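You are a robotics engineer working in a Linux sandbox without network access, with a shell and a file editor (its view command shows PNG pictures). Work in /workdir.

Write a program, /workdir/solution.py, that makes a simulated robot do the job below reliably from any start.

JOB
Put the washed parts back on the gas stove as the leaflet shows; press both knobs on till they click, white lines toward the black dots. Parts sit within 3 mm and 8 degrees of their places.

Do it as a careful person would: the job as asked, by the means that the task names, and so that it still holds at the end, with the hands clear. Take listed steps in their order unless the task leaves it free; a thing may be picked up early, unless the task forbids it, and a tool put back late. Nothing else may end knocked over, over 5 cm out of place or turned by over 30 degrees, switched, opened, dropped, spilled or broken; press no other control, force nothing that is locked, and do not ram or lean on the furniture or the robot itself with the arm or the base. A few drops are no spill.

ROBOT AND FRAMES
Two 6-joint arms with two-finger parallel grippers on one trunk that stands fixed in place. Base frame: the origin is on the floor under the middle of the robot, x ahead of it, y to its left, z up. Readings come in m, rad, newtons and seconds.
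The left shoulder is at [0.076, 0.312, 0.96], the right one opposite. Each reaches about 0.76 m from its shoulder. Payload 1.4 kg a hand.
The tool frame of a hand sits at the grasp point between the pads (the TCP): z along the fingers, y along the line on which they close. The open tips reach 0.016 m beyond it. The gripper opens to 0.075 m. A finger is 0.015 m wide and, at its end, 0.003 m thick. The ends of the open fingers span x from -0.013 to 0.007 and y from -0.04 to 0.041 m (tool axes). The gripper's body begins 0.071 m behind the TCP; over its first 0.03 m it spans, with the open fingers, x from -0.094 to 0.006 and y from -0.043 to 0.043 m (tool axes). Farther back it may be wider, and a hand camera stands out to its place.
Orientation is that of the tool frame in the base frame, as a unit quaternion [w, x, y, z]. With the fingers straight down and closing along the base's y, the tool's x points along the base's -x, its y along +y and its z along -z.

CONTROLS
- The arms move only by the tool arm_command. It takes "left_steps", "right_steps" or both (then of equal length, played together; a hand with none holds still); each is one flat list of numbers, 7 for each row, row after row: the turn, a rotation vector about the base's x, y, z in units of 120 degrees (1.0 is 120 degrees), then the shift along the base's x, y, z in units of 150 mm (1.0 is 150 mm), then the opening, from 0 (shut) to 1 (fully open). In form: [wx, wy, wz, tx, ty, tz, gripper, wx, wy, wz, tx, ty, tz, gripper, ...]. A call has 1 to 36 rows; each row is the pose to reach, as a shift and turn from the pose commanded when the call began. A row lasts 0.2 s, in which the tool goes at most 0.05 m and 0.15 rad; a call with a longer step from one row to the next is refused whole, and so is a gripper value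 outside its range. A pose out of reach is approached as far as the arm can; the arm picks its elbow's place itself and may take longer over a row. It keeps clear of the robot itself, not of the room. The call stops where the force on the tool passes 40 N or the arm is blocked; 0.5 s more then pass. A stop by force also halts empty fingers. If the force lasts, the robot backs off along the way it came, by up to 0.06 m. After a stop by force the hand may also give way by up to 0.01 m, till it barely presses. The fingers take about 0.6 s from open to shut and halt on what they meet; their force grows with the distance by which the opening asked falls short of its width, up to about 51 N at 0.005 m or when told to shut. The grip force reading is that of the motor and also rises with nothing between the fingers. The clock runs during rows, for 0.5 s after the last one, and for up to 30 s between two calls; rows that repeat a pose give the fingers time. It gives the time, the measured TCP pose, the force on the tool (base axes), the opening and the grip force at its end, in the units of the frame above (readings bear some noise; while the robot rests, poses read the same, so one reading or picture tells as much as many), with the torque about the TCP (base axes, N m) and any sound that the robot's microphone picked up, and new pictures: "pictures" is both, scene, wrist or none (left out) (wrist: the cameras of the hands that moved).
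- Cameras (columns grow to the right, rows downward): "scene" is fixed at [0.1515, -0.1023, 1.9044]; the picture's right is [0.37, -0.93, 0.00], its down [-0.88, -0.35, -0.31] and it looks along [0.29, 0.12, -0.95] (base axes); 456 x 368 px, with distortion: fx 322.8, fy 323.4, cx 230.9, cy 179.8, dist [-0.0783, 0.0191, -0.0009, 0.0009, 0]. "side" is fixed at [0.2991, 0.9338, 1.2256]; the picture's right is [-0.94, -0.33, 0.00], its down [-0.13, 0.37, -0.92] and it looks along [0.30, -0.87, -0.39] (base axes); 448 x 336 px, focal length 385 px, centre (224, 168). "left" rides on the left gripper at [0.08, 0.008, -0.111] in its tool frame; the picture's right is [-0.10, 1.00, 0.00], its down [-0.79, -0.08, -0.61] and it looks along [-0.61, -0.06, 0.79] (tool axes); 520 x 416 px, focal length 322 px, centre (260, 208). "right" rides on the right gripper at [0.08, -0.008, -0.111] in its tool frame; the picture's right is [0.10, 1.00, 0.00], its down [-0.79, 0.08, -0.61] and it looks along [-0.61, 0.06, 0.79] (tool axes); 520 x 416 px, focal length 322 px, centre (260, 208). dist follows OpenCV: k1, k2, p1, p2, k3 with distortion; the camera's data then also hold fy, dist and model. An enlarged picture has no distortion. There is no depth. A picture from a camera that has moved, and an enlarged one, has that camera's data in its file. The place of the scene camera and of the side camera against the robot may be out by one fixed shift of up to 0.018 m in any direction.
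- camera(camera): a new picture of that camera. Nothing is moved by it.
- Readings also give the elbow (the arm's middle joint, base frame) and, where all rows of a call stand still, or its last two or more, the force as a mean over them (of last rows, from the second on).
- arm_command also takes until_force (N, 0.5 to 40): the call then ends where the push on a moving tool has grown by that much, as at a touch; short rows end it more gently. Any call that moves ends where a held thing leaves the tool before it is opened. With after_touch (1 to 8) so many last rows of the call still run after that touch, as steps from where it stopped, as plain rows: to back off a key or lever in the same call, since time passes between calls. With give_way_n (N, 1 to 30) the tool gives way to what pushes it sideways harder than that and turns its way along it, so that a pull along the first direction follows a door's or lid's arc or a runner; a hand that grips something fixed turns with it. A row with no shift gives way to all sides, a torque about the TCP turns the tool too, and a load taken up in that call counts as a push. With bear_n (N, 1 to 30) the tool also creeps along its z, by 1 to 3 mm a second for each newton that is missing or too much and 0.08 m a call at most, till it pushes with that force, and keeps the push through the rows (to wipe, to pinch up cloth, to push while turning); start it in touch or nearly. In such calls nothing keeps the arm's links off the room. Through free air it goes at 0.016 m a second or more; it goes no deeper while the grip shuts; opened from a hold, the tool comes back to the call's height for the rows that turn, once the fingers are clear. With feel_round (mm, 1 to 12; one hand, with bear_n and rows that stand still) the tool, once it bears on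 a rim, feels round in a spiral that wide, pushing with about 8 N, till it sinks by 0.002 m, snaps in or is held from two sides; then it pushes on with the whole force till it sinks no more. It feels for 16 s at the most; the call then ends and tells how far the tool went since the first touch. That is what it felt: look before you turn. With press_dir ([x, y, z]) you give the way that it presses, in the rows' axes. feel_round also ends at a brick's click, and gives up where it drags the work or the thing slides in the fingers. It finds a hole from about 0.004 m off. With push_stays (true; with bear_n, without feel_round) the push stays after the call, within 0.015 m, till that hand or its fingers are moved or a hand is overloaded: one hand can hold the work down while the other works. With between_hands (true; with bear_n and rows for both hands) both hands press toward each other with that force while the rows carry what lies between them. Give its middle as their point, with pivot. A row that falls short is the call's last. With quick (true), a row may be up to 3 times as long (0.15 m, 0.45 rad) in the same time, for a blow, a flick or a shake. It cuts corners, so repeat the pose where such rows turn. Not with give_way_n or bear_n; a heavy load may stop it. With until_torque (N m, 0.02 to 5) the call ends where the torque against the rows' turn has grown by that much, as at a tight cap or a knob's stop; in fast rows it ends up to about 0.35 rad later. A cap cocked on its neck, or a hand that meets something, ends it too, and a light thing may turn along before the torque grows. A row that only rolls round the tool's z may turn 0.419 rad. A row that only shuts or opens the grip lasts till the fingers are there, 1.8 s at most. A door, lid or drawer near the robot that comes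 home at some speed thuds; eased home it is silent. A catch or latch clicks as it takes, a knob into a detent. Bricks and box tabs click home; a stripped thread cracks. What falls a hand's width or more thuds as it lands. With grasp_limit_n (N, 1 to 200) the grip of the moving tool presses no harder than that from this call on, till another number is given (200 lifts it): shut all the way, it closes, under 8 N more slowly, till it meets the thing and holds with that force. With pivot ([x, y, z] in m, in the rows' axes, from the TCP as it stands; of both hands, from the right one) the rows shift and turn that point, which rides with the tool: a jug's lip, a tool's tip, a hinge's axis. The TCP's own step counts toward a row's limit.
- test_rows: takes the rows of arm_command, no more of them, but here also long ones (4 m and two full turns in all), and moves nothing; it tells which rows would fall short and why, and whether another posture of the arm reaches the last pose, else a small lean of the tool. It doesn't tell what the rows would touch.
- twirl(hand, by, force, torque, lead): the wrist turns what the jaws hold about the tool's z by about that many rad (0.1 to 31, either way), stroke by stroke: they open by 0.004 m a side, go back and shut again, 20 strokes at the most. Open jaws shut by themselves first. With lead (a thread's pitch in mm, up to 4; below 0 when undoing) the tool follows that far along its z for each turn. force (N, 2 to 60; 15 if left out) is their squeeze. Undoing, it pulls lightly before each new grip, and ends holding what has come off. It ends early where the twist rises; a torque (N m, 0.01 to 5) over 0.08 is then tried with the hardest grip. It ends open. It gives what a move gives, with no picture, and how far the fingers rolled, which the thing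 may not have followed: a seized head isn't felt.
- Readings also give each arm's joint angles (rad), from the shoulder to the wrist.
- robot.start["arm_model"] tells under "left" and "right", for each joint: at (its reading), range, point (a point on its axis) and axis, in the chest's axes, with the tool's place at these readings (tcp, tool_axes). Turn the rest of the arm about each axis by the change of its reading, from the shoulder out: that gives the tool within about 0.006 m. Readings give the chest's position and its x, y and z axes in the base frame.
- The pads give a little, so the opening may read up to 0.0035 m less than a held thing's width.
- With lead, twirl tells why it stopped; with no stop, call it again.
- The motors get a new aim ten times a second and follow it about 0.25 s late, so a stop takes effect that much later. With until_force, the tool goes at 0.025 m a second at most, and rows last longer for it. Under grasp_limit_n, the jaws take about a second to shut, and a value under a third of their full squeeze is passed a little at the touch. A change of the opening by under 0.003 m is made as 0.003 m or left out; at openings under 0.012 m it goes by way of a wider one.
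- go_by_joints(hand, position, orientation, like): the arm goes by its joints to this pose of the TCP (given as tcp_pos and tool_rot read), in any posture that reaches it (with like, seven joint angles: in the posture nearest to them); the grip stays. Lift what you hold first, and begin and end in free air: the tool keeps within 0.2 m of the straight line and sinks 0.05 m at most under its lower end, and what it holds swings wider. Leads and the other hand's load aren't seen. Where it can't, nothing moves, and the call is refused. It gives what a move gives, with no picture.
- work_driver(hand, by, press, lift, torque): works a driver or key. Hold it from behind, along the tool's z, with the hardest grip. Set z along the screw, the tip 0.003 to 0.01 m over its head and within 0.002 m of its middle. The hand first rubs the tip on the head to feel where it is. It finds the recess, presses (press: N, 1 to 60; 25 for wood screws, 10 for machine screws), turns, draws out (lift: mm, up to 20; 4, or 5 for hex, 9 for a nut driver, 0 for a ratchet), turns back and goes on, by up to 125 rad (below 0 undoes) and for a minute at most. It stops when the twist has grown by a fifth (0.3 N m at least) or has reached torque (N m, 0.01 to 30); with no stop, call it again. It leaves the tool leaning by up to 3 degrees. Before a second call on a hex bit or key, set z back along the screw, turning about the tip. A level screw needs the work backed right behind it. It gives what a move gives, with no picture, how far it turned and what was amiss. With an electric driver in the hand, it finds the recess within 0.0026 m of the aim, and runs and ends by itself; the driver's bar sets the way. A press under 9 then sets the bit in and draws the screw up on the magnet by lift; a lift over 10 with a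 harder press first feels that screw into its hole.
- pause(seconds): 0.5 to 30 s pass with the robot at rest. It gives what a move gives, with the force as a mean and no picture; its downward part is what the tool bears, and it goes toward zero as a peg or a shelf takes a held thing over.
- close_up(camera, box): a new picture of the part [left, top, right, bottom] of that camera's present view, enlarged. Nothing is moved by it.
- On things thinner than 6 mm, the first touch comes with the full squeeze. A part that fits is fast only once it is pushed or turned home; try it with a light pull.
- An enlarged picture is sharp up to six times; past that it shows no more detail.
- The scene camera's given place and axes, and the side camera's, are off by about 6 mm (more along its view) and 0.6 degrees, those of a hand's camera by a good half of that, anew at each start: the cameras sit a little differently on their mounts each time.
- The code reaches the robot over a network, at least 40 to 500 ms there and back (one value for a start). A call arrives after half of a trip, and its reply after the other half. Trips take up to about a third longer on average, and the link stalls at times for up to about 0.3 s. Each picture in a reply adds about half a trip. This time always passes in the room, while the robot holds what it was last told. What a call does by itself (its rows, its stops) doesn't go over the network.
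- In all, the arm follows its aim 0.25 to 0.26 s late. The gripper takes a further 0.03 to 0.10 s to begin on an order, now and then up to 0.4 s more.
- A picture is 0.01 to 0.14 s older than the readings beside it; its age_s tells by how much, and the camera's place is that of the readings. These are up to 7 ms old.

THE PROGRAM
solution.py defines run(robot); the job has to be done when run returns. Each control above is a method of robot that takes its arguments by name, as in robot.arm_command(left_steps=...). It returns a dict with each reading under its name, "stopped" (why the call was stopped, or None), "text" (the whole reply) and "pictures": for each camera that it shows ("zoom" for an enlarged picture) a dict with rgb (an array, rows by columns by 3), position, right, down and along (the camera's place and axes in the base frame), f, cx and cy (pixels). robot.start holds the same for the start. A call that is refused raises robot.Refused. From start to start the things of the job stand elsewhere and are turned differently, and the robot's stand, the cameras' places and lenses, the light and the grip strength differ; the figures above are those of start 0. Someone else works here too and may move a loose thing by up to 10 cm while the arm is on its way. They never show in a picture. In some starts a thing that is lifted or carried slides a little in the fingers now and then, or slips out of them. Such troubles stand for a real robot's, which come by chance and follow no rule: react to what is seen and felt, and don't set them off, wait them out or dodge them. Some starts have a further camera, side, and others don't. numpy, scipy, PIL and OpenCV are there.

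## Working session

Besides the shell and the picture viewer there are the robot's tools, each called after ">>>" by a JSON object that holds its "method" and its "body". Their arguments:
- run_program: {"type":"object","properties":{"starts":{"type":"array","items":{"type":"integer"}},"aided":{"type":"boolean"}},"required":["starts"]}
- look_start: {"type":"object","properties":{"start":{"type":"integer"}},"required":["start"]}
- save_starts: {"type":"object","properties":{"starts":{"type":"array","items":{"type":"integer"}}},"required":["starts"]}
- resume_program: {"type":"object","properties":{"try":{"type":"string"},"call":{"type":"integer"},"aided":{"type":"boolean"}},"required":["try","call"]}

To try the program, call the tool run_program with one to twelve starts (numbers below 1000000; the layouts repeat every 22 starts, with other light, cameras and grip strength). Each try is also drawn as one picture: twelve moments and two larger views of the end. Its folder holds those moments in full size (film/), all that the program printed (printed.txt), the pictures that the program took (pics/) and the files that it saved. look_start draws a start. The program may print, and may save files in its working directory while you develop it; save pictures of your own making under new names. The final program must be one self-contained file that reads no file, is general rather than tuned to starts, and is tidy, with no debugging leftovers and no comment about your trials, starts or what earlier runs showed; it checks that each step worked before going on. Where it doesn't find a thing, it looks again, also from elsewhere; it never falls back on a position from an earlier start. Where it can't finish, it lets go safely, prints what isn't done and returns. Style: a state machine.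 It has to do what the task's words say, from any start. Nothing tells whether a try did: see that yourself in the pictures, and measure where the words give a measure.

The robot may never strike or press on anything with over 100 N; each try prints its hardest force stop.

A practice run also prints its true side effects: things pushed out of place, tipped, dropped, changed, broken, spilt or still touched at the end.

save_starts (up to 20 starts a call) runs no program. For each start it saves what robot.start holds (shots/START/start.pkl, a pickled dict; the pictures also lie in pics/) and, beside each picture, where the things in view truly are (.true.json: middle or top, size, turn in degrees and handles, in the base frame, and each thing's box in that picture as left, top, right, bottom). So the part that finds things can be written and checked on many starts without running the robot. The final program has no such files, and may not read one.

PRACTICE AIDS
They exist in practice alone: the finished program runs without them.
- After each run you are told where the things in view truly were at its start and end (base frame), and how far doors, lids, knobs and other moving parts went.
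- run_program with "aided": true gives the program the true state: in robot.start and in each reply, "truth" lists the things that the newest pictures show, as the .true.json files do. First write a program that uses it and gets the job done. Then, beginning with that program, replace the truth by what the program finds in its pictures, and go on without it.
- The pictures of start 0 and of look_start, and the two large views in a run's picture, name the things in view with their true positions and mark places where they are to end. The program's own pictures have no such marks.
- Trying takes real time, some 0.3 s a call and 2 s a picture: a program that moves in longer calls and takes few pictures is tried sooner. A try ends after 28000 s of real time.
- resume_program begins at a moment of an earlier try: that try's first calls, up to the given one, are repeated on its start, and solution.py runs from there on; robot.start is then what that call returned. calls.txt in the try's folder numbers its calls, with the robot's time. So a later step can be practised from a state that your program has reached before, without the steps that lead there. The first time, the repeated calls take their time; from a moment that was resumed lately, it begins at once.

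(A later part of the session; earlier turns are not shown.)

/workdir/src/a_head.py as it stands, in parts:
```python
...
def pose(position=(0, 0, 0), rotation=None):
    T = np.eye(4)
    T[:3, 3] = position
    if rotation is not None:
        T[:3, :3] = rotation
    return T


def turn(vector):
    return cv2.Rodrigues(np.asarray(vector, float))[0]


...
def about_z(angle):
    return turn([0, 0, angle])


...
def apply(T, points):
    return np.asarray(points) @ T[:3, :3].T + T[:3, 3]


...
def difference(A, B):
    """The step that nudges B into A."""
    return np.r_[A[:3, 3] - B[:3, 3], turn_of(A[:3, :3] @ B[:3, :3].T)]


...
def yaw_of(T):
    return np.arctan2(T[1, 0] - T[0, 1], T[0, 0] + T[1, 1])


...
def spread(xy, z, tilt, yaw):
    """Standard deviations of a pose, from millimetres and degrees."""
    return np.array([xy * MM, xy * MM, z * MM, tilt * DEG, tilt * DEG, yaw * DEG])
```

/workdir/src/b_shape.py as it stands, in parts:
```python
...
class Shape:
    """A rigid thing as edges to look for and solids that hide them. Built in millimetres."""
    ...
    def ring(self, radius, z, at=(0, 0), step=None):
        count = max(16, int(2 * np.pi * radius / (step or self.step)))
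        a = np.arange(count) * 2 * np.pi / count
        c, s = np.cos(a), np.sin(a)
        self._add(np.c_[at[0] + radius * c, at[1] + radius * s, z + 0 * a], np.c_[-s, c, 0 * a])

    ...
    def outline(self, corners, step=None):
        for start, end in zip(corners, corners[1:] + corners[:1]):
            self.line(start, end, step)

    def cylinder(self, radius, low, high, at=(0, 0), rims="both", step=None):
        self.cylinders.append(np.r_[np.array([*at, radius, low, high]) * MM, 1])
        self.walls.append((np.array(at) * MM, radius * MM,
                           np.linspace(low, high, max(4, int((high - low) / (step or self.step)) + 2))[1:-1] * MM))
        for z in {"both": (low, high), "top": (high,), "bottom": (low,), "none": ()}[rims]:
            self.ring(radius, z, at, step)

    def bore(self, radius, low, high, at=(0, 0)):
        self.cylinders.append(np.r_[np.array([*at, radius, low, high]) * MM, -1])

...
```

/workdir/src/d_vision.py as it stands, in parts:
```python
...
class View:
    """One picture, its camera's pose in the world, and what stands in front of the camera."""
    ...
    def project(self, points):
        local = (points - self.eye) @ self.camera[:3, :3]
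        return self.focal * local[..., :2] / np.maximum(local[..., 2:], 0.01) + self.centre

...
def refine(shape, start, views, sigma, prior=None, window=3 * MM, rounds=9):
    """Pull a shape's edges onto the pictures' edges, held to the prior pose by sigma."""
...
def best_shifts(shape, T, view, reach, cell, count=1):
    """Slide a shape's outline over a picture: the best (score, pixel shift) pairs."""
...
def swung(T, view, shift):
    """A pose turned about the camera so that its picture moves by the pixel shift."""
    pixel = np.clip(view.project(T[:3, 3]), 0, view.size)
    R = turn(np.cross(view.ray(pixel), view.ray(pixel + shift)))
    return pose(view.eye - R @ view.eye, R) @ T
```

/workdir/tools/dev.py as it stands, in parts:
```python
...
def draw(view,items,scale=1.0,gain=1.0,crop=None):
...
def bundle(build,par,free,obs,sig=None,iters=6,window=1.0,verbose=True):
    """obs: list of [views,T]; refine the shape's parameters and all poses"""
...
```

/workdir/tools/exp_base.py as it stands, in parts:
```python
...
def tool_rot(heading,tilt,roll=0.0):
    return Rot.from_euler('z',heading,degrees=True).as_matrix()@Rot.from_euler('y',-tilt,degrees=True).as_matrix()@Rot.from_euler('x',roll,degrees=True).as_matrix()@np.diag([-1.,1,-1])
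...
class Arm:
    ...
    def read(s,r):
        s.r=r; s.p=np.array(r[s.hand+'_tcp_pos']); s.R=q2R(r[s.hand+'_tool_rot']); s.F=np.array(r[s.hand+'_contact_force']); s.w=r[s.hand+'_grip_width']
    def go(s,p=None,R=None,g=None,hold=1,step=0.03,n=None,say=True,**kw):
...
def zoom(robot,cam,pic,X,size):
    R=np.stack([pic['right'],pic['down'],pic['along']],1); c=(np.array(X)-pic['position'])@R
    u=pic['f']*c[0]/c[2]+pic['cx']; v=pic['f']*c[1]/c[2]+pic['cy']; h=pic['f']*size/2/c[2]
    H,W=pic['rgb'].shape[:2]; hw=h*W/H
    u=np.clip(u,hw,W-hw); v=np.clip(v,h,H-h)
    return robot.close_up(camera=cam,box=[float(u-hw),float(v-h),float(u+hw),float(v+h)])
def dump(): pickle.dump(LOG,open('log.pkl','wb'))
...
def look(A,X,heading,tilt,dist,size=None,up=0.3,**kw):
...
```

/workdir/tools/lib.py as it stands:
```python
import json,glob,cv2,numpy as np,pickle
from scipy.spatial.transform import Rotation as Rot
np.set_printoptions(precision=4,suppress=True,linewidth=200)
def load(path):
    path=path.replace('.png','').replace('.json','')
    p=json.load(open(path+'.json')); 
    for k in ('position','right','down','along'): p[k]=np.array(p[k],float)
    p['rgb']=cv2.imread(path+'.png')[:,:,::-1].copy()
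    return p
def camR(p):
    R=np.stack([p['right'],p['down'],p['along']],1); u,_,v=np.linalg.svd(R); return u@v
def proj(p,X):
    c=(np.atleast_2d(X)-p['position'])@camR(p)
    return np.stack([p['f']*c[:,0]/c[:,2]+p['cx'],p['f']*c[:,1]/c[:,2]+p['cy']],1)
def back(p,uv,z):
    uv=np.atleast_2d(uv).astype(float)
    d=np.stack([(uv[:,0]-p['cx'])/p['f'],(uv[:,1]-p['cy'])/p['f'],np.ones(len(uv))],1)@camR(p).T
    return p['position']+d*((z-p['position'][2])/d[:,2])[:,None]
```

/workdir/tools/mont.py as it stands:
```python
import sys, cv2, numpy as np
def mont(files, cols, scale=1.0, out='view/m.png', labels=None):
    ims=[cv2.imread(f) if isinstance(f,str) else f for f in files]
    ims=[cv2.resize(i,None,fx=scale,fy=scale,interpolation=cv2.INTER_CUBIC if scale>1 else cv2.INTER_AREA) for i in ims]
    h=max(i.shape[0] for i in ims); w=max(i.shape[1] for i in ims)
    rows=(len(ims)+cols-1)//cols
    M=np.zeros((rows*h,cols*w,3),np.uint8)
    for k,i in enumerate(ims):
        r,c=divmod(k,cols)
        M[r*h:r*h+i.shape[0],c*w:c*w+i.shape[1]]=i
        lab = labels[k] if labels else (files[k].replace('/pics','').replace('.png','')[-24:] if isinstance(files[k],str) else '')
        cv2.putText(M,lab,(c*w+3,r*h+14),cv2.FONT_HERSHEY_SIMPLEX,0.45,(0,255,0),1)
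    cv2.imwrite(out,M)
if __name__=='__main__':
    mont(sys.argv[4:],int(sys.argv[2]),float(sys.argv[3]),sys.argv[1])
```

```bash
cd /workdir; cat > /tmp/s4.py <<'E'
exec(open('/workdir/tools/dev.py').read())
out=pickle.load(open('/tmp/err.pkl','rb'))
from kin import ik
def axes(hand,q):
    s=1 if hand=='left' else -1
    P=np.array([[0.06,0.3*s,0.92],[.08,.3*s,.96],[.08,.3*s,1.224],[.325,.3*s,1.284],[.325,.3*s,1.21],[.325,.3*s,1.17]])
    A=np.array([[0,0,-s],[0,1,0],[0,1,0],[0,1,0],[s,0,0],[0,0,s]],float)
    dq=np.delete(q,2)-[0,0,np.pi/2,np.pi/2,np.pi/2,0]
    T=np.eye(4); res=[]
    for p,a,d in zip(P,A,dq):
        res.append((apply(T,p),T[:3,:3]@a)); R=turn(a*d); T=T@pose(p-R@p,R)
    return res
def cols(o,kinds):
    p=o['T'][:3,3]; R=o['T'][:3,:3]; c=[]; sg=[]
    ax=axes(o['hand'],o['q'])
    J=[np.r_[np.cross(a,p-pt)*1000,a/DEG] for pt,a in ax]
    if 'j' in kinds: c+=[j*DEG for j in J]; sg+=[3]*6
    if 'b' in kinds: c+=[np.eye(6)[k] for k in range(3)]; sg+=[20]*3
    if 'B' in kinds: c+=[np.r_[np.cross(a,p-ax[0][0])*1000*DEG,a] for a in np.eye(3)[:2]]; sg+=[2]*2
    if 't' in kinds: c+=[np.r_[R[:,k],0,0,0] for k in range(3)]; sg+=[10]*3
    if 'r' in kinds: c+=[np.r_[0,0,0,R[:,k]] for k in range(3)]; sg+=[3]*3
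    if 'g' in kinds:
        for k in (1,2,3,4):
            lever=np.cross(p+R@[-0.044,0,-0.11]-ax[k][0],[0,0,-1])@ax[k][1]; c.append(J[k]*DEG*lever/0.4); sg.append(1)
    return np.array(c).T,np.array(sg,float)
for kinds in ('b','btr','j','jb','jt','jtr','jbt','jbtr','jbBtr','jbBtrg'):
    res=[];ps=[]
    for st in (0,8,12,2):
        for hand in ('left','right'):
            O=[o for o in out if o['st']==st and o['hand']==hand]
            if len(O)<6: continue
            Y=np.array([difference(o['C']@o['T'],o['T'])/spread(1,1,1,1) for o in O]); M=np.array([cols(o,kinds)[0] for o in O]); sg=cols(O[0],kinds)[1]
            W=np.tile([1,1,1,4,4,4.],(len(O),1))/0.5; w=W.copy()
            for it in range(6):
                A=(M*w[...,None]).reshape(-1,len(sg)); x=np.linalg.solve(A.T@A+np.diag(sg**-2),A.T@(Y*w).ravel()); r=Y-M@x
                w=W/np.sqrt(1+(np.linalg.norm(r*W,axis=1,keepdims=True)/6)**2)
            res.append(r); ps.append(x)
    res=np.vstack(res); print(kinds,np.median(abs(res),0).round(2)*1.48,np.percentile(abs(res),90,axis=0).round(2))
    if kinds in ('jbt','jtr','jbBtrg'): print(np.array(ps).round(1))
E
python3 /tmp/s4.py
```

```text
b [1.2136 1.7316 2.1312 1.9684 2.7528 2.886 ] [2.74 3.34 3.4  2.38 4.55 3.19]
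btr [0.7696 1.4948 1.1396 0.74   0.4588 0.148 ] [1.65 3.15 2.67 1.89 1.69 0.3 ]
j [1.702  1.9092 1.036  0.1924 0.222  0.1776] [3.08 2.9  1.78 0.32 0.28 0.29]
jb [0.592  1.406  0.592  0.148  0.1628 0.1628] [2.7  2.29 1.1  0.32 0.21 0.29]
jt [0.8584 1.4504 0.8584 0.1776 0.1332 0.1628] [1.49 2.41 1.38 0.33 0.27 0.29]
jtr [0.8732 1.4948 0.9324 0.1184 0.1184 0.1628] [1.54 2.44 1.54 0.29 0.17 0.28]
[[ 0.4 -3.8  6.4 -6.8 -1.3 -0.8  7.9  2.1 -0.4 -0.3  0.2  0.7]
 [-0.2 -1.8  3.1 -3.5 -1.   0.   3.4  0.7  4.1 -0.3 -0.2  0. ]
 [ 0.8 -2.   3.6 -3.5  1.1  0.9  2.3  0.8  2.9 -0.   0.3 -2. ]
 [ 0.3  0.4  0.3 -0.3  1.5  0.7  3.9 -3.5  0.4 -0.2  0.2  0.4]
 [ 0.2 -1.4  3.1 -2.7  0.3 -0.4  2.4  2.8  4.6 -0.4  0.3 -0.1]
 [ 0.1  3.1 -3.3  4.3  1.3  1.3  4.3  2.1  1.3 -0.5  0.6  1. ]
 [ 0.6  2.6 -2.7  3.1  0.4 -1.5 -0.5 -4.2  2.7 -0.  -0.1 -1.8]]
jbt [0.4588 1.0804 0.4144 0.1924 0.1184 0.1776] [0.92 1.38 0.89 0.3  0.18 0.28]
[[ -0.5   0.2  -0.9  -3.3  -1.3  -2.2 -18.2  -0.1 -10.7   0.2   2.   -7.2]
 [  0.1  -0.1  -0.3  -1.9  -1.2   0.3  -8.3  -4.1  -8.3   0.4  -0.7   0.4]
 [  0.4  -0.1   0.3  -1.9   1.    2.5  -7.6   0.   -4.5  -1.3   2.6  -0.5]
 [  0.7  -0.8   1.2   0.2   1.4   1.4   6.2  -0.8  -7.5   3.   -4.2  -2.7]
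 [ -0.6   0.9  -0.9  -0.8   0.3  -1.  -10.5  -3.2  -1.9  -1.    2.3   2.8]
 [  0.4  -0.    0.1   4.6   1.1   2.5  17.7  -0.5  -9.1   4.5   2.9  -3.2]
 [  0.8   0.5   0.5   2.    0.4  -3.1  11.1  -0.6  -0.1   1.2  -1.7   2.3]]
jbtr [0.4884 1.0656 0.3848 0.0888 0.1036 0.1628] [0.96 1.38 0.82 0.17 0.16 0.27]
jbBtr [0.4736 0.9768 0.3848 0.0592 0.0888 0.1628] [0.88 1.29 0.57 0.14 0.15 0.24]
jbBtrg [0.4292 0.9472 0.2664 0.0444 0.0592 0.148 ] [0.85 1.24 0.49 0.11 0.09 0.23]
[[ -0.6  -0.2  -0.7  -3.7  -1.7  -1.2 -17.3  -0.5 -11.4   0.2  -0.9   0.7   3.   -5.9   0.2   0.3   0.8   0.5   0.5   0.5   0.3]
 [ -0.4   0.1  -0.1  -2.2  -1.6  -0.   -7.4  -1.3  -5.6  -0.1  -1.2   1.   -0.2   3.   -0.3  -0.1   0.1   0.5   0.6   0.8   0.7]
 [  0.4  -0.4   0.3  -2.2   0.6   1.   -6.5   1.   -5.7   0.1  -0.8  -1.    1.6   0.4  -0.    0.3  -1.7   0.4   0.5   0.6   0.5]
 [  0.6  -0.2   1.1  -0.1   1.    0.7   6.9  -0.9  -7.4   0.1  -1.4   3.2  -3.7  -1.5   0.    0.2   0.7   0.5   0.4   0.5   0.5]
 [ -0.4   1.4  -0.7  -1.2  -0.5  -0.5  -7.1  -0.8  -5.   -0.1  -1.6  -0.7   3.2   2.8  -0.3   0.4   0.    0.3   0.5   0.5   0.2]
 [  0.4   1.5  -0.7   3.8   0.5   1.4  16.   -2.8  -6.1  -0.5  -1.2   6.2   3.7  -0.8  -0.2   0.6   1.5  -0.1   0.9   0.8  -0.2]
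 [  0.6   1.3   0.1   2.    0.3  -1.7  12.4  -0.1   1.1   0.   -1.    1.6  -2.4   3.9   0.   -0.1  -1.6   0.    0.7   1.1   0.3]]
```

```bash
cd /workdir
cp /tmp/s4.py tools/errmodel.py
cat tools/exp_base.py > solution.py; cat >> solution.py <<'E'
def run(robot):
    L=Arm(robot,'left'); Rr=Arm(robot,'right'); side=robot.start['pictures']['side']
    def lk(A,X,views,d,sz):
        for hd,t in views: look(A,X,hd,t,d,sz,say=False,up=0.25)
    lk(Rr,[0.43,-0.464,0.76],((0,0),(30,30)),0.22,0.10)
    lk(Rr,[0.552,-0.339,0.771],((0,10),(50,40),(-30,35)),0.22,0.09)
    lk(Rr,[0.543,-0.462,0.759],((0,10),(-20,42)),0.2,0.075)
    lk(Rr,[0.538,-0.529,0.752],((-20,10),(-60,30),(20,35)),0.2,0.075)
    Rr.go([0.5,-0.4,0.92],tool_rot(0,20))
    lk(Rr,[0.721,-0.421,0.775],((0,20),(-30,30),(20,40)),0.30,0.19)
    Rr.go([0.4,-0.45,0.95],tool_rot(0,10))
    P=np.array([0.44,0.46,0.98])
    v=P-side['position']; v/=np.linalg.norm(v)
    for name in ('y','x','xy'):
        if name=='y':
            y=-v; z=np.array([0,0,-1.])-y*(-y[2]); z/=np.linalg.norm(z); R=np.stack([np.cross(y,z),y,z],1)
        elif name=='x': R=tool_rot(-72,-25)
        else: R=tool_rot(-30,0)
        for g in (1.0,0.0):
            r=L.go(P,R,g=g,hold=4,pictures='wrist')
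            if r is None: continue
            zoom(robot,'side',side,P+R@[-0.01,0,-0.05],0.19)
            if name=='y': zoom(robot,'side',side,P+R@[0,0.03*g,0.0],0.06)
    L.go([0.50,0.06,0.86],tool_rot(-25,15),g=1.0)
    for g in (1.0,0.5,0.0):
        L.go(g=g,hold=4,pictures='wrist'); robot.close_up(camera='left',box=[130,120,390,328])
    L.go([0.45,0.2,0.95],tool_rot(0,20))
    lk(L,[0.727,0.363,0.775],((0,20),(30,35)),0.30,0.19)
    dump()
E
```

```text
(no output)
```

>>> {"method": "run_program", "body": {"starts": [0]}}

```text
start 0: the program ran to its end; ended at 55 s after 38 calls; force stops 0; side effects: none; picture: runs/009_start0/film.png
truly, at the start (base frame, m): large burner body middle [0.519, 0.428, 0.759], turned -44.0 degrees; large burner crown middle [0.43, -0.464, 0.76], turned 14.0 degrees; large burner cap middle [0.453, 0.25, 0.759], turned -91.0 degrees; pan support middle [0.727, 0.363, 0.775], turned 138.0 degrees; small burner body middle [0.552, -0.339, 0.771], turned 0.0 degrees; small burner crown middle [0.408, 0.148, 0.748], turned 69.0 degrees; small burner cap middle [0.543, -0.462, 0.759], turned -91.0 degrees; pan support middle [0.721, -0.421, 0.775], turned -72.0 degrees; gas knob middle [0.559, 0.298, 0.764], turned 149.0 degrees; gas knob middle [0.538, -0.529, 0.752], turned 161.0 degrees; stove parts board middle [0.58, -0.385, 0.75], turned -90.0 degrees
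truly, at the end (base frame, m): large burner body middle [0.519, 0.428, 0.759], turned -44.0 degrees; large burner crown middle [0.43, -0.464, 0.76], turned 14.0 degrees; large burner cap middle [0.453, 0.25, 0.759], turned -91.0 degrees; pan support middle [0.727, 0.363, 0.775], turned 138.0 degrees; small burner body middle [0.552, -0.339, 0.771], turned 0.0 degrees; small burner crown middle [0.408, 0.148, 0.748], turned 69.0 degrees; small burner cap middle [0.543, -0.462, 0.759], turned -91.0 degrees; pan support middle [0.721, -0.421, 0.775], turned -72.0 degrees; gas knob middle [0.559, 0.298, 0.764], turned 149.0 degrees; gas knob middle [0.538, -0.529, 0.752], turned 161.0 degrees; burner parts board middle [0.569, 0.298, 0.75], turned -91.0 degrees; stove parts board middle [0.58, -0.385, 0.75], turned -90.0 degrees; gas stove middle [0.6, -0.05, 0.784], turned -90.0 degrees; breakfast tray middle [0.72, 0.28, 0.52], turned 0.0 degrees; blue napkin middle [1.022, 0.307, 0.759], its own corners [[1.013, 0.339, 0.741], [1.091, 0.389, 0.752], [0.98, 0.245, 0.753], [0.947, 0.224, 0.749]], 18% lying open
UNREACHABLE right [ 0.5262 -0.5245  0.823 ]
right t 27.1 cmd [ 0.5  -0.4   0.92] err [-1.3  1.7 -2.7] rot [ 0.2 -0.2  0.4] F [-2.2  0.3 -1.8] w 0.075 
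UNREACHABLE right [ 0.6273 -0.4247  0.915 ]
right t 34.3 cmd [ 0.4  -0.45  0.95] err [ 1.  -2.   0.8] rot [-0.  -0.2  0.3] F [ 5.  -1.9  1.2] w 0.075 
UNREACHABLE left [0.44 0.46 0.98]
UNREACHABLE left [0.44 0.46 0.98]
left t 38.1 cmd [0.44 0.46 0.98] err [-2.1 -1.2 -0.5] rot [-0.2 -0.1  0.3] F [1.9 0.  0.8] w 0.075 
left t 40.2 cmd [0.44 0.46 0.98] err [-0.8 -0.6  0.6] rot [-0.1 -0.1  0.1] F [-5.  -0.8 -1.9] w 0.0 
UNREACHABLE left [0.44 0.46 0.98]
UNREACHABLE left [0.44 0.46 0.98]
left t 44.2 cmd [0.5  0.06 0.86] err [-0.5 -1.2  2.4] rot [ 0.1  0.  -0.5] F [-3.   2.   0.5] w 0.075 
left t 45.8 cmd [0.5  0.06 0.86] err [-0.5 -1.1  2.3] rot [ 0.1  0.  -0.5] F [-2.5  1.4  1.2] w 0.075 
left t 47.8 cmd [0.5  0.06 0.86] err [ 0.6 -1.8  2.4] rot [-0.   0.  -0.3] F [-2.3  0.5  0.8] w 0.038 
left t 49.7 cmd [0.5  0.06 0.86] err [ 0.1 -2.   2.1] rot [ 0.  0. -0.] F [ 1.  -0.1  1. ] w 0.0 
left t 51.9 cmd [0.45 0.2  0.95] err [0.2 0.3 0.6] rot [ 0.1 -0.2 -0.3] F [ 5.8 -1.6  0.3] w 0.0 
UNREACHABLE left [0.6333 0.3667 0.915 ]
```

```bash
cd /workdir; python3 tools/mont.py view/m.png 5 0.75 $(ls runs/009_start0/pics/*zoom.png)
```

```text
(no output)
```

View /workdir/view/m.png

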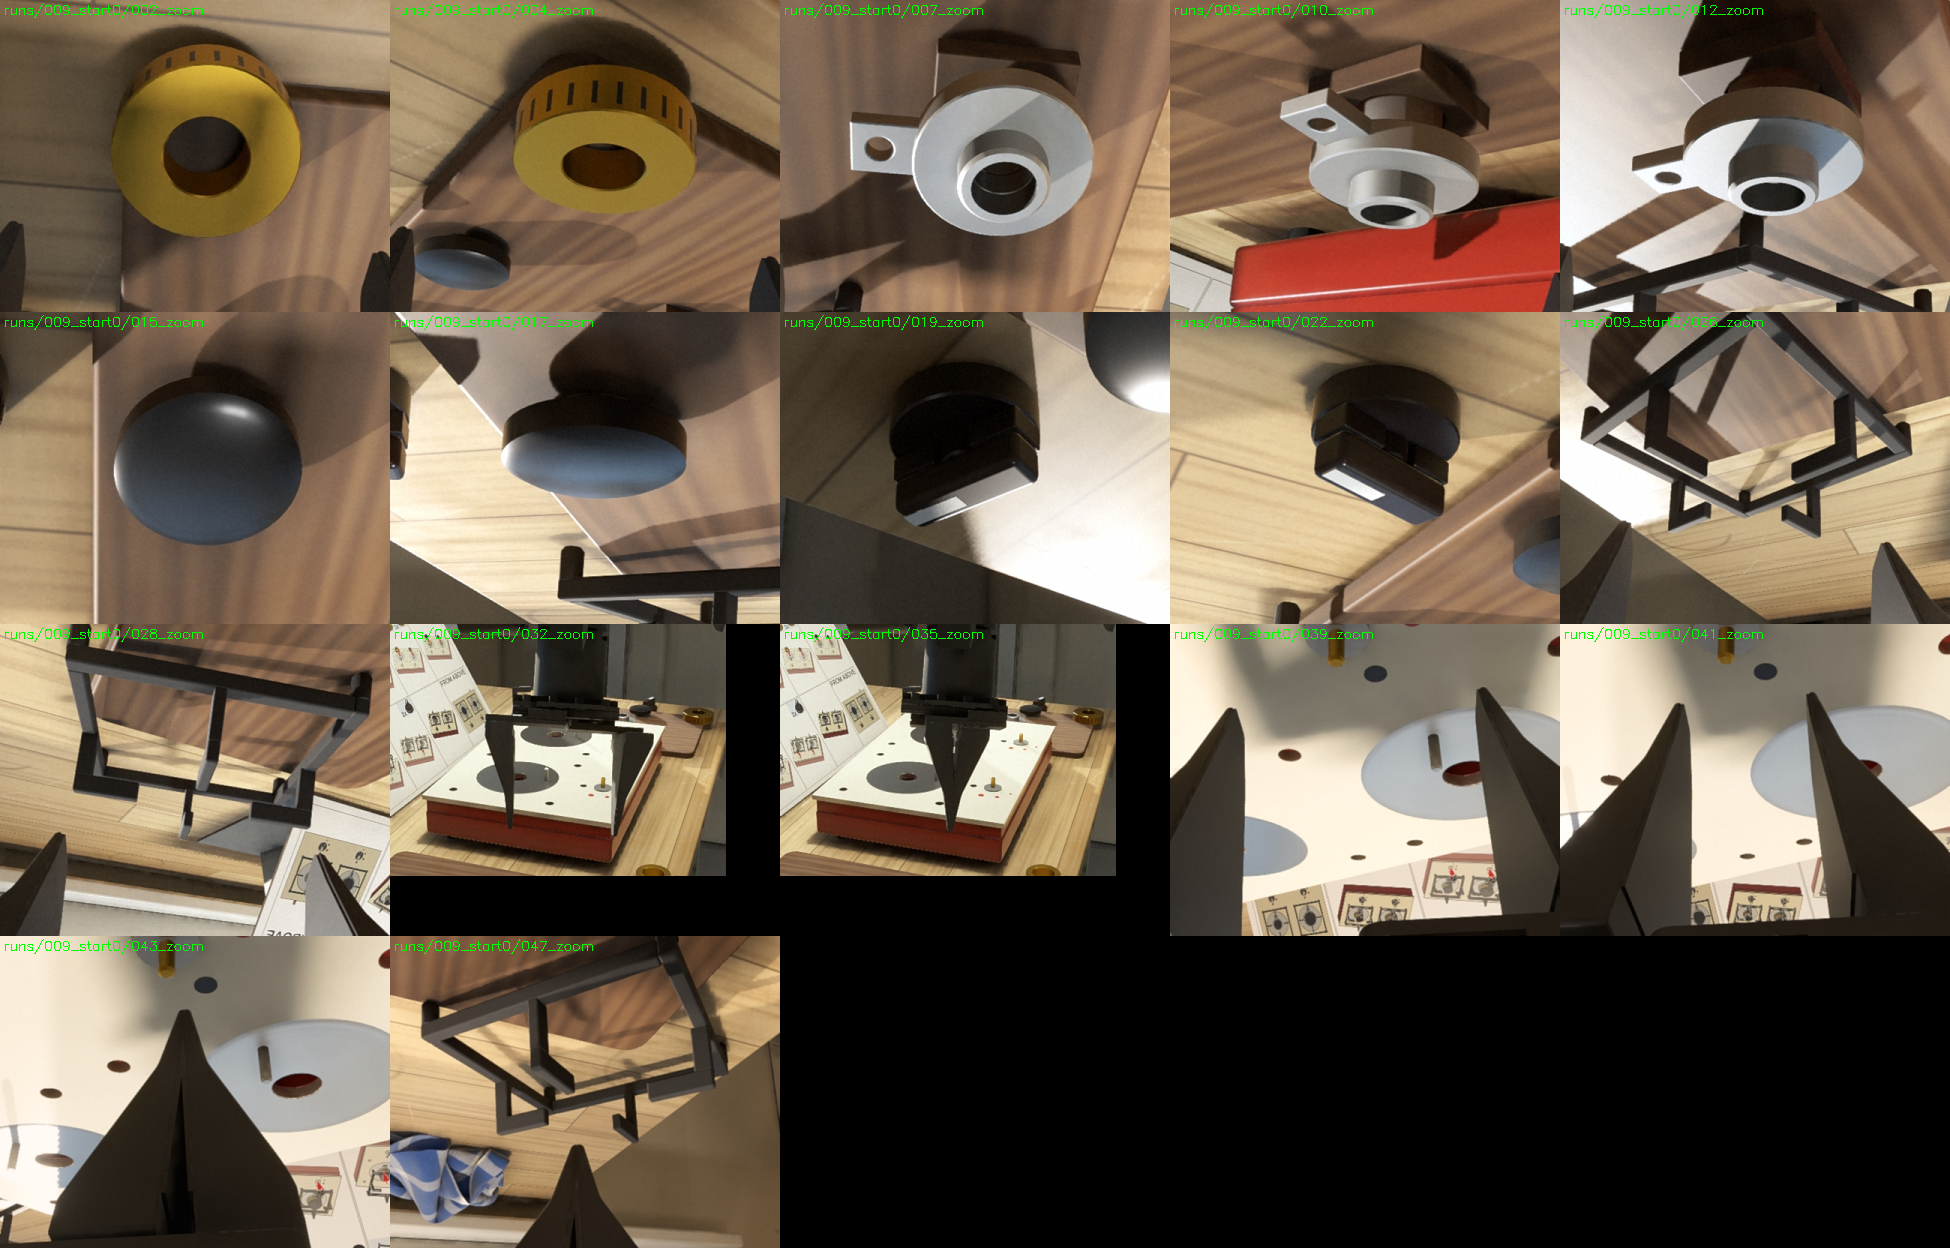

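```bash
cd /workdir; cat > /tmp/parts.py <<'E'
exec(open('/workdir/tools/dev.py').read())
import inspect
def defaults(f): return {k:v.default for k,v in inspect.signature(f).parameters.items()}
def body(R=33,sr=11.5,sl=18,dt=9,cr=12.3,top=21,ch=1.2,br=8.5,tw=8,tt=4,t0=0,te=17,hx=9,hr=4):
    s=Shape(1.5)
    s.cylinder(sr,-sl,0,rims='bottom'); s.cylinder(R,0,dt); s.cylinder(cr,dt,top-ch); s.ring(cr-ch,top); s.ring(br,top); s.bore(br,dt,top-ch)
    s.box((-R-te,-R+1.2),(-tw,tw),(t0,tt)); s.ring(hr,tt,(-R-hx,0))
    return s
def crown(R=29,br=13.2,h=16):
    s=Shape(1.5); s.cylinder(R,0,h); s.bore(br,0,h); s.ring(br,h); s.ring(br,0); return s
def cap(R=30,t=7,sr=12,sl=6):
    s=Shape(1.5); s.cylinder(R,0,t); s.cylinder(sr,-sl,0,rims='bottom'); return s
def knob(R=18,t=8,fl=17,fw=5,h=24,l0=2,l1=16.5,lw=2):
    s=Shape(1.2); s.cylinder(R,0,t); s.box((-fl,fl),(-fw,fw),(t,h)); s.outline([(l0,-lw,h),(l1,-lw,h),(l1,lw,h),(l0,lw,h)]); return s
def support(h=68,bw=4,z0=14,z1=22,fr=4.5,f0=-6,top=52,pw=3,pz=44,pi=30,r0=62,r1=72):
    s=Shape(4)
    for q in range(4):
        s.box((h-bw,h+bw),(-h-bw,h+bw),(z0,z1),q,'y')
        s.box((r0,r1),(-pw,pw),(z1,top),q,'z'); s.box((pi,r1),(-pw,pw),(pz,top),q)
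        s.cylinder(fr,f0,z0,about_z(q*np.pi/2)[:2,:2]@[h,h],'bottom',2)
    return s
def init(S,f,Ts,reach=0.045,win=3):
    v=View(load('runs/'+f+'_zoom')); best=[]
    for T in Ts:
        for k in (0.95,1,1.05):
            T1=pose(v.eye+(T[:3,3]-v.eye)*k,T[:3,:3])
            best+=[(s,swung(T1,v,d)) for s,d in best_shifts(S,T1,v,reach,0.0012*win/3,1)]
    best.sort(key=lambda b:-b[0])
    fit=max((refine(S,b[1],[v],spread(20,20,5,5),window=win*MM,rounds=12) for b in best[:4]),key=lambda f:f.score)
    return [[v],fit.pose]
def yaws(p,y,d=(-5,0,5)): return [pose(p,about_z((y+k)*DEG)) for k in d]
A='007_start0/pics/'; B='009_start0/pics/'
jobs=[(body,{},[A+'002',A+'004',A+'007'],yaws((0.5249,0.434,0.758),46),['sr','dt','cr','top','ch','br','tw','tt','te','hx','hr']),
(body,dict(R=25),[B+'007',B+'010',B+'012'],yaws((0.552,-0.33,0.77),90),['sr','dt','cr','top','ch','br','tw','tt','te','hx','hr']),
(crown,{},[B+'002',B+'004'],yaws((0.43,-0.464,0.752),0,[0]),['br','h']),
(crown,dict(R=21),[A+'024',A+'027',A+'029'],yaws((0.408,0.148,0.74),0,[0]),['br','h']),
(cap,{},[A+'009',A+'012',A+'014'],yaws((0.453,0.25,0.758),0,[0]),['t']),
(cap,dict(R=22),[B+'015',B+'017'],yaws((0.543,-0.462,0.758),0,[0]),['t']),
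(knob,{},[B+'019',B+'022'],yaws((0.538,-0.529,0.74),0,range(0,360,10)),['t','fl','fw','h','l0','l1','lw']),
(support,{},[B+'026',B+'028'],yaws((0.721,-0.421,0.752),-72),[]),
(support,{},[B+'047'],yaws((0.727,0.363,0.752),138),[])]
ims=[]; sup=[]
for build,kw,files,Ts,free in jobs:
    par=defaults(build)|kw; S=build(**par)
    obs=[init(S,f,Ts,win=6 if build is support else 3) for f in files]
    if build is support:
        sup+=obs
        if len(sup)<3: continue
        obs=sup; free=[k for k in par if k!='h']; par=bundle(build,par,free,obs,window=4,iters=8,verbose=False)
    print(build.__name__,kw); par=bundle(build,par,free,obs,window=2,iters=8); S=build(**par)
    print('   yaw',[round(yaw_of(o[1])/DEG) for o in obs])
    ims+=[draw(o[0][0],[(S,o[1])],1,1.6,crop=380) for o in obs[-2:]]
mont(ims,4)
E
python3 /tmp/parts.py
```

```text
body {}
scores [0.67 0.63 0.52]
sr=15.50±0.14, dt=8.88±0.05, cr=12.33±0.02, top=18.69±0.06, ch=0.25±0.03, br=8.80±0.04, tw=7.90±0.04, tt=4.99±0.07, te=17.28±0.05, hx=9.42±0.07, hr=3.86±0.04
   yaw [47, 48, 48]
body {'R': 25}
scores [0.76 0.61 0.65]
sr=13.25±0.07, dt=8.33±0.04, cr=12.45±0.02, top=17.69±0.04, ch=0.87±0.03, br=8.69±0.03, tw=7.85±0.03, tt=4.65±0.05, te=16.79±0.06, hx=8.92±0.07, hr=3.80±0.04
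   yaw [90, 90, 89]
crown {}
scores [0.72 0.68]
br=13.41±0.03, h=15.70±0.06
   yaw [-2, -14]
crown {'R': 21}
scores [0.71 0.79 0.75]
br=13.56±0.02, h=15.67±0.05
   yaw [10, -10, -4]
cap {}
scores [0.79 0.85 0.86]
t=6.53±0.05
   yaw [-20, -44, 13]
cap {'R': 22}
scores [0.82 0.7 ]
t=6.53±0.04
   yaw [17, 2]
knob {}
scores [0.6  0.64]
t=8.63±0.04, fl=18.09±0.06, fw=4.33±0.03, h=24.14±0.05, l0=0.75±0.12, l1=18.00±0.13, lw=2.62±0.04
   yaw [-106, -112]
support {}
scores [0.54 0.25 0.4 ]
bw=3.54±0.03, z0=13.16±0.82, z1=21.09±0.82, fr=4.43±0.06, f0=-7.18±0.84, top=55.11±0.82, pw=0.01±0.03, pz=44.75±0.82, pi=32.51±0.12, r0=60.57±0.08, r1=73.19±0.06
   yaw [-73, -73, 141]
```

View /workdir/view/m.png

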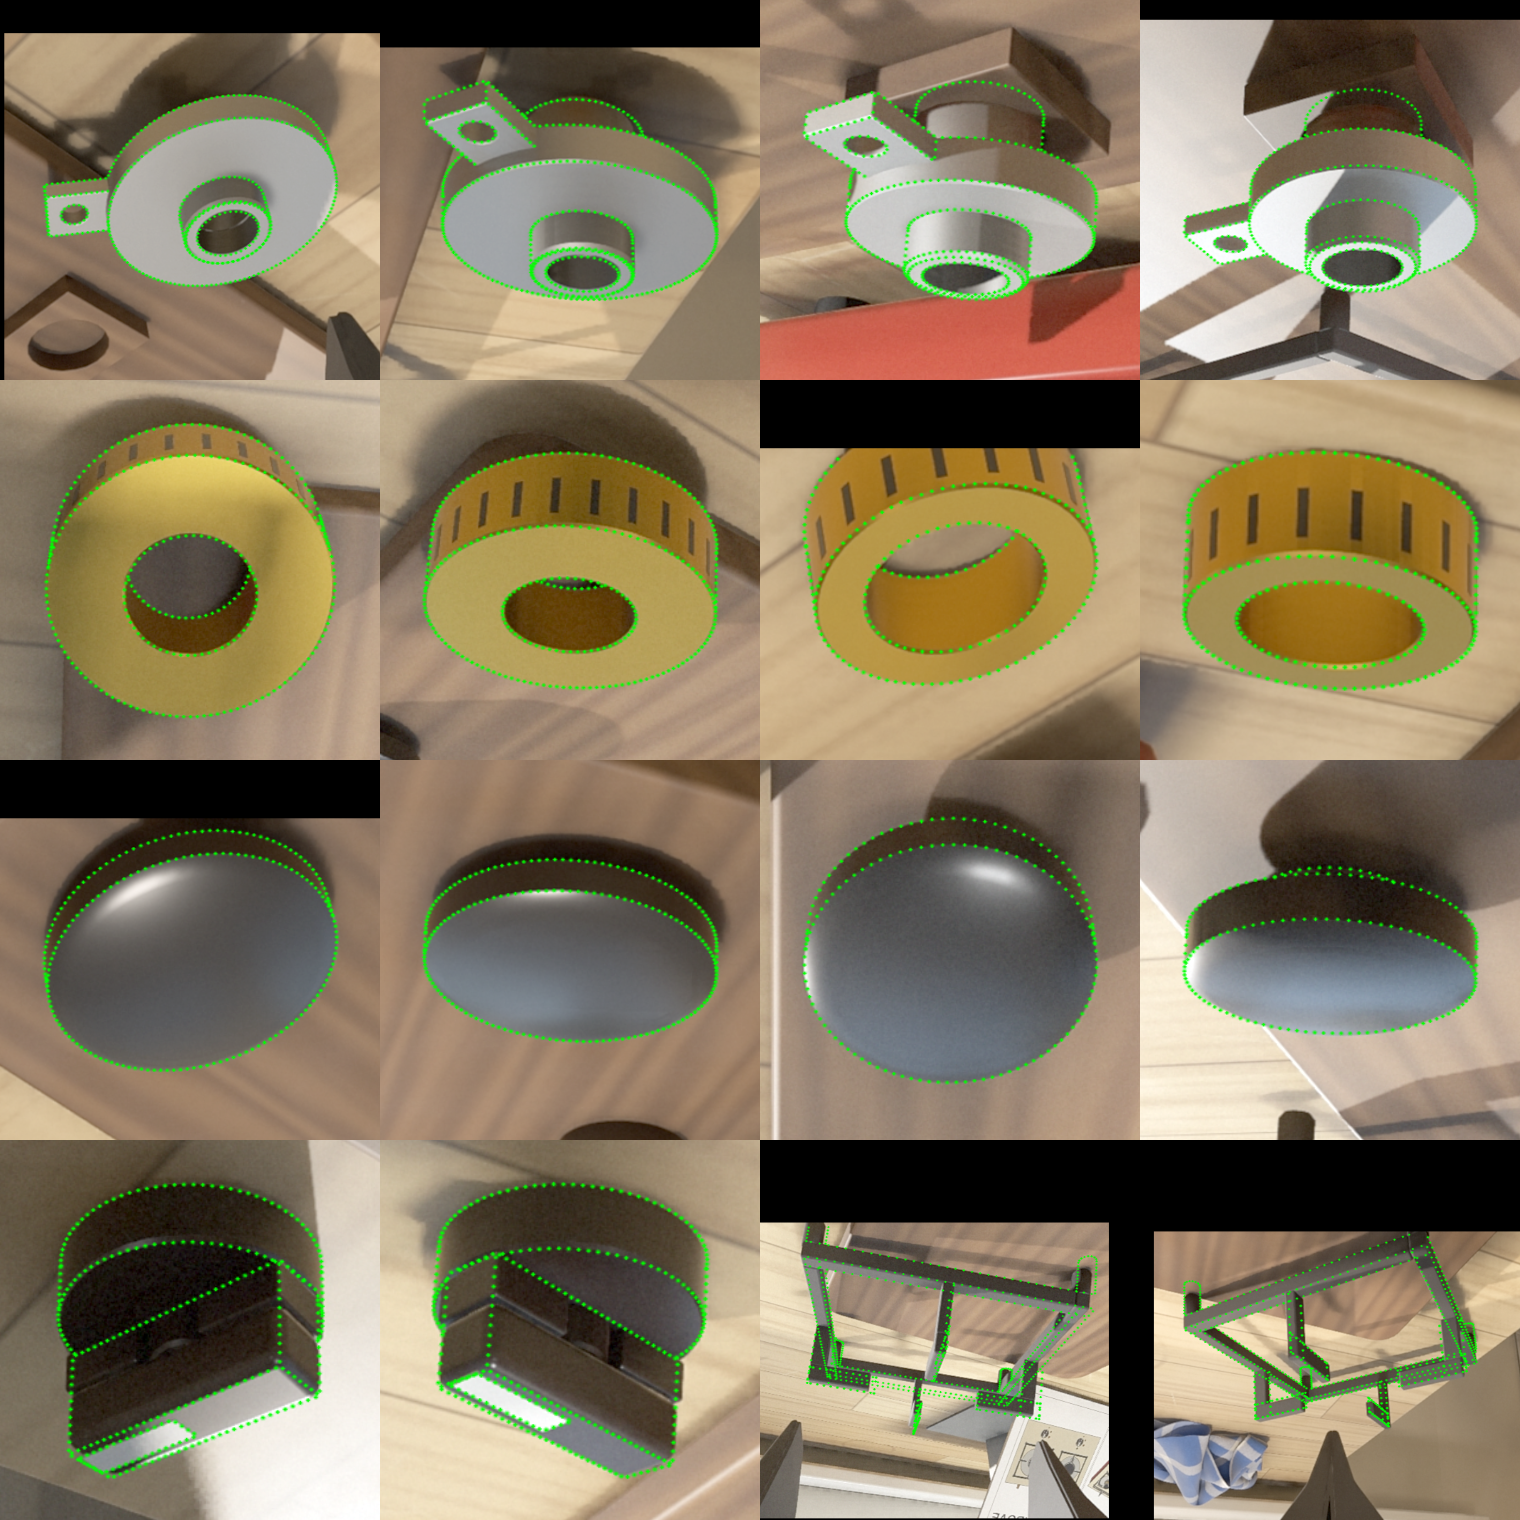

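```bash
cd /workdir
cat > /tmp/sup.py <<'E'
exec(open('/tmp/parts.py').read().split("jobs=")[0])
par=dict(h=68,bw=4,z0=16,z1=24,fr=4.5,f0=0,top=58,pw=2.5,pz=48,pi=32,r0=62,r1=72)
S=support(**par)
def tl(p,y): return [pose(p,turn(np.array([a,b,0])*DEG)@about_z((y+k)*DEG)) for k in (-4,0,4) for a in (-5,0,5) for b in (-4,0,4,8)]
obs=[init(S,B+'026',tl((0.721,-0.421,0.746),-72),win=5),init(S,B+'028',tl((0.721,-0.421,0.746),-72),win=5),init(S,B+'047',tl((0.727,0.363,0.746),138),win=5),init(S,'003_start0/pics/008',tl((0.727,0.363,0.746),138),win=5),
 init(S,'008_start8/pics/008',tl((0.714,0.309,0.746),20),win=5),init(S,'008_start12/pics/011',tl((0.624,0.316,0.746),7),win=5)]
par=bundle(support,par,['z0','pz','pi','r0','top'],obs,window=4,iters=6)
par=bundle(support,par,[k for k in par if k not in('h','z1')],obs,window=2,iters=8)
S=support(**par)
mont([draw(o[0][0],[(S,o[1])],1.2,1.5) for o in obs[:4]],2)
E
python3 /tmp/sup.py
```

```text
scores [0.52 0.53 0.38 0.55 0.58 0.52]
z0=16.47±0.04, pz=49.99±0.07, pi=32.00±1.83, r0=62.34±0.06, top=60.07±0.05
scores [0.67 0.62 0.4  0.65 0.6  0.55]
bw=3.61±0.02, z0=15.98±0.05, fr=4.57±0.05, f0=3.59±0.10, top=60.11±0.05, pw=2.55±0.03, pz=50.00±0.07, pi=34.38±0.08, r0=62.24±0.07, r1=71.58±0.05
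```

View /workdir/view/m.png

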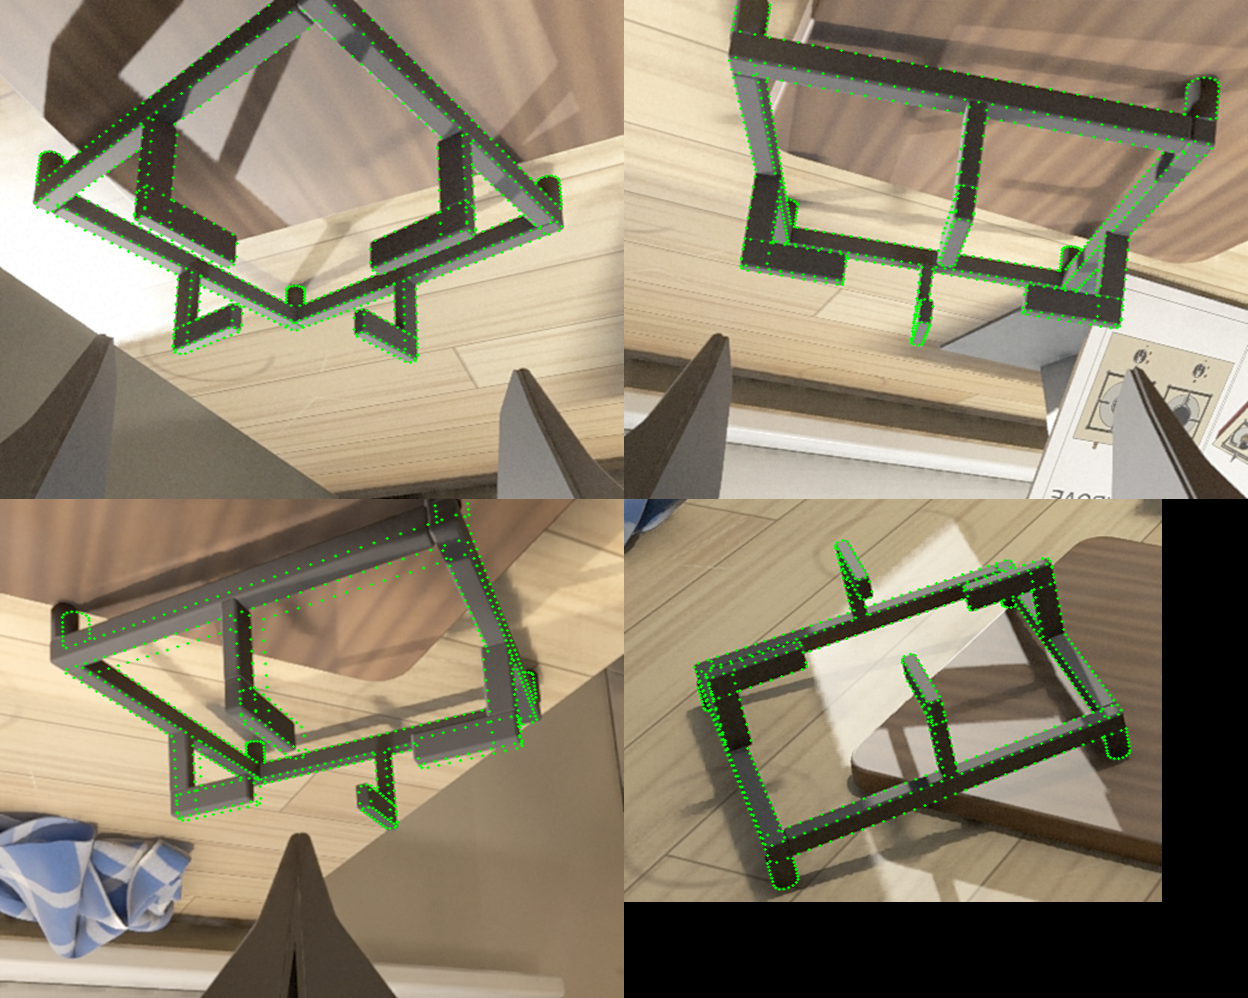

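```bash
cd /workdir
cat > /tmp/f1.py <<'E'
exec(open('/workdir/tools/dev.py').read())
LOG=pickle.load(open('runs/009_start0/log.pkl','rb'))
l=[l for l in LOG if l['hand']=='left' and abs(l['cp'][2]-0.86)<1e-6][1]
q=l['left_tool_rot']; T=pose(l['left_tcp_pos'],Rotation.from_quat(q[1:]+q[:1]).as_matrix())
ims=[]
for f in ('038_left','039_zoom'):
    v=View(load('runs/009_start0/pics/'+f))
    for y in (-37.5,37.5):
        X,Z=np.meshgrid(np.arange(-95,25,0.25),np.arange(-75,25,0.25))
        if f[-1]=='m': X,Z=np.meshgrid(np.arange(-95,25,0.25)/3,np.arange(-75,25,0.25)/3+12)
        px=v.project(apply(T,np.dstack([X,0*X+y,Z]).reshape(-1,3)*MM)).reshape(*X.shape,2).astype(np.float32)
        im=cv2.remap((255*(v.rgb[:,:,::-1]/255.)**0.5).astype(np.uint8),px,None,cv2.INTER_LINEAR)
        st=10 if f[-1]!='m' else 5
        for k in range(-90,25,st):
            c=np.argmin(abs(X[0]-k)); r=np.argmin(abs(Z[:,0]-k))
            if 0<c<X.shape[1]-1: im[::3,c]=(0,255,0); cv2.putText(im,str(k),(c,395),0,0.35,(0,0,255))
            if 0<r<X.shape[0]-1: im[r,::3]=(0,255,0); cv2.putText(im,str(k),(0,r),0,0.35,(0,0,255))
        ims.append(im)
ims.append(cv2.resize(cv2.imread('runs/009_start0/pics/032_zoom.png')[90:290,100:340],None,fx=2,fy=2))
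ims.append(cv2.resize((255*(cv2.imread('runs/006_start0/pics/057_zoom.png')[:220,80:344]/255.)**0.6).astype(np.uint8),None,fx=1.8,fy=1.8))
mont(ims,3)
E
python3 /tmp/f1.py
```

```text
Traceback (most recent call last):
  File "/tmp/f1.py", line 7, in <module>
    v=View(load('runs/009_start0/pics/'+f))
           ~~~~^^^^^^^^^^^^^^^^^^^^^^^^^^^
  File "/workdir/tools/lib.py", line 6, in load
    p=json.load(open(path+'.json'));
                ~~~~^^^^^^^^^^^^^^
FileNotFoundError: [Errno 2] No such file or directory: 'runs/009_start0/pics/038_left.json'
```

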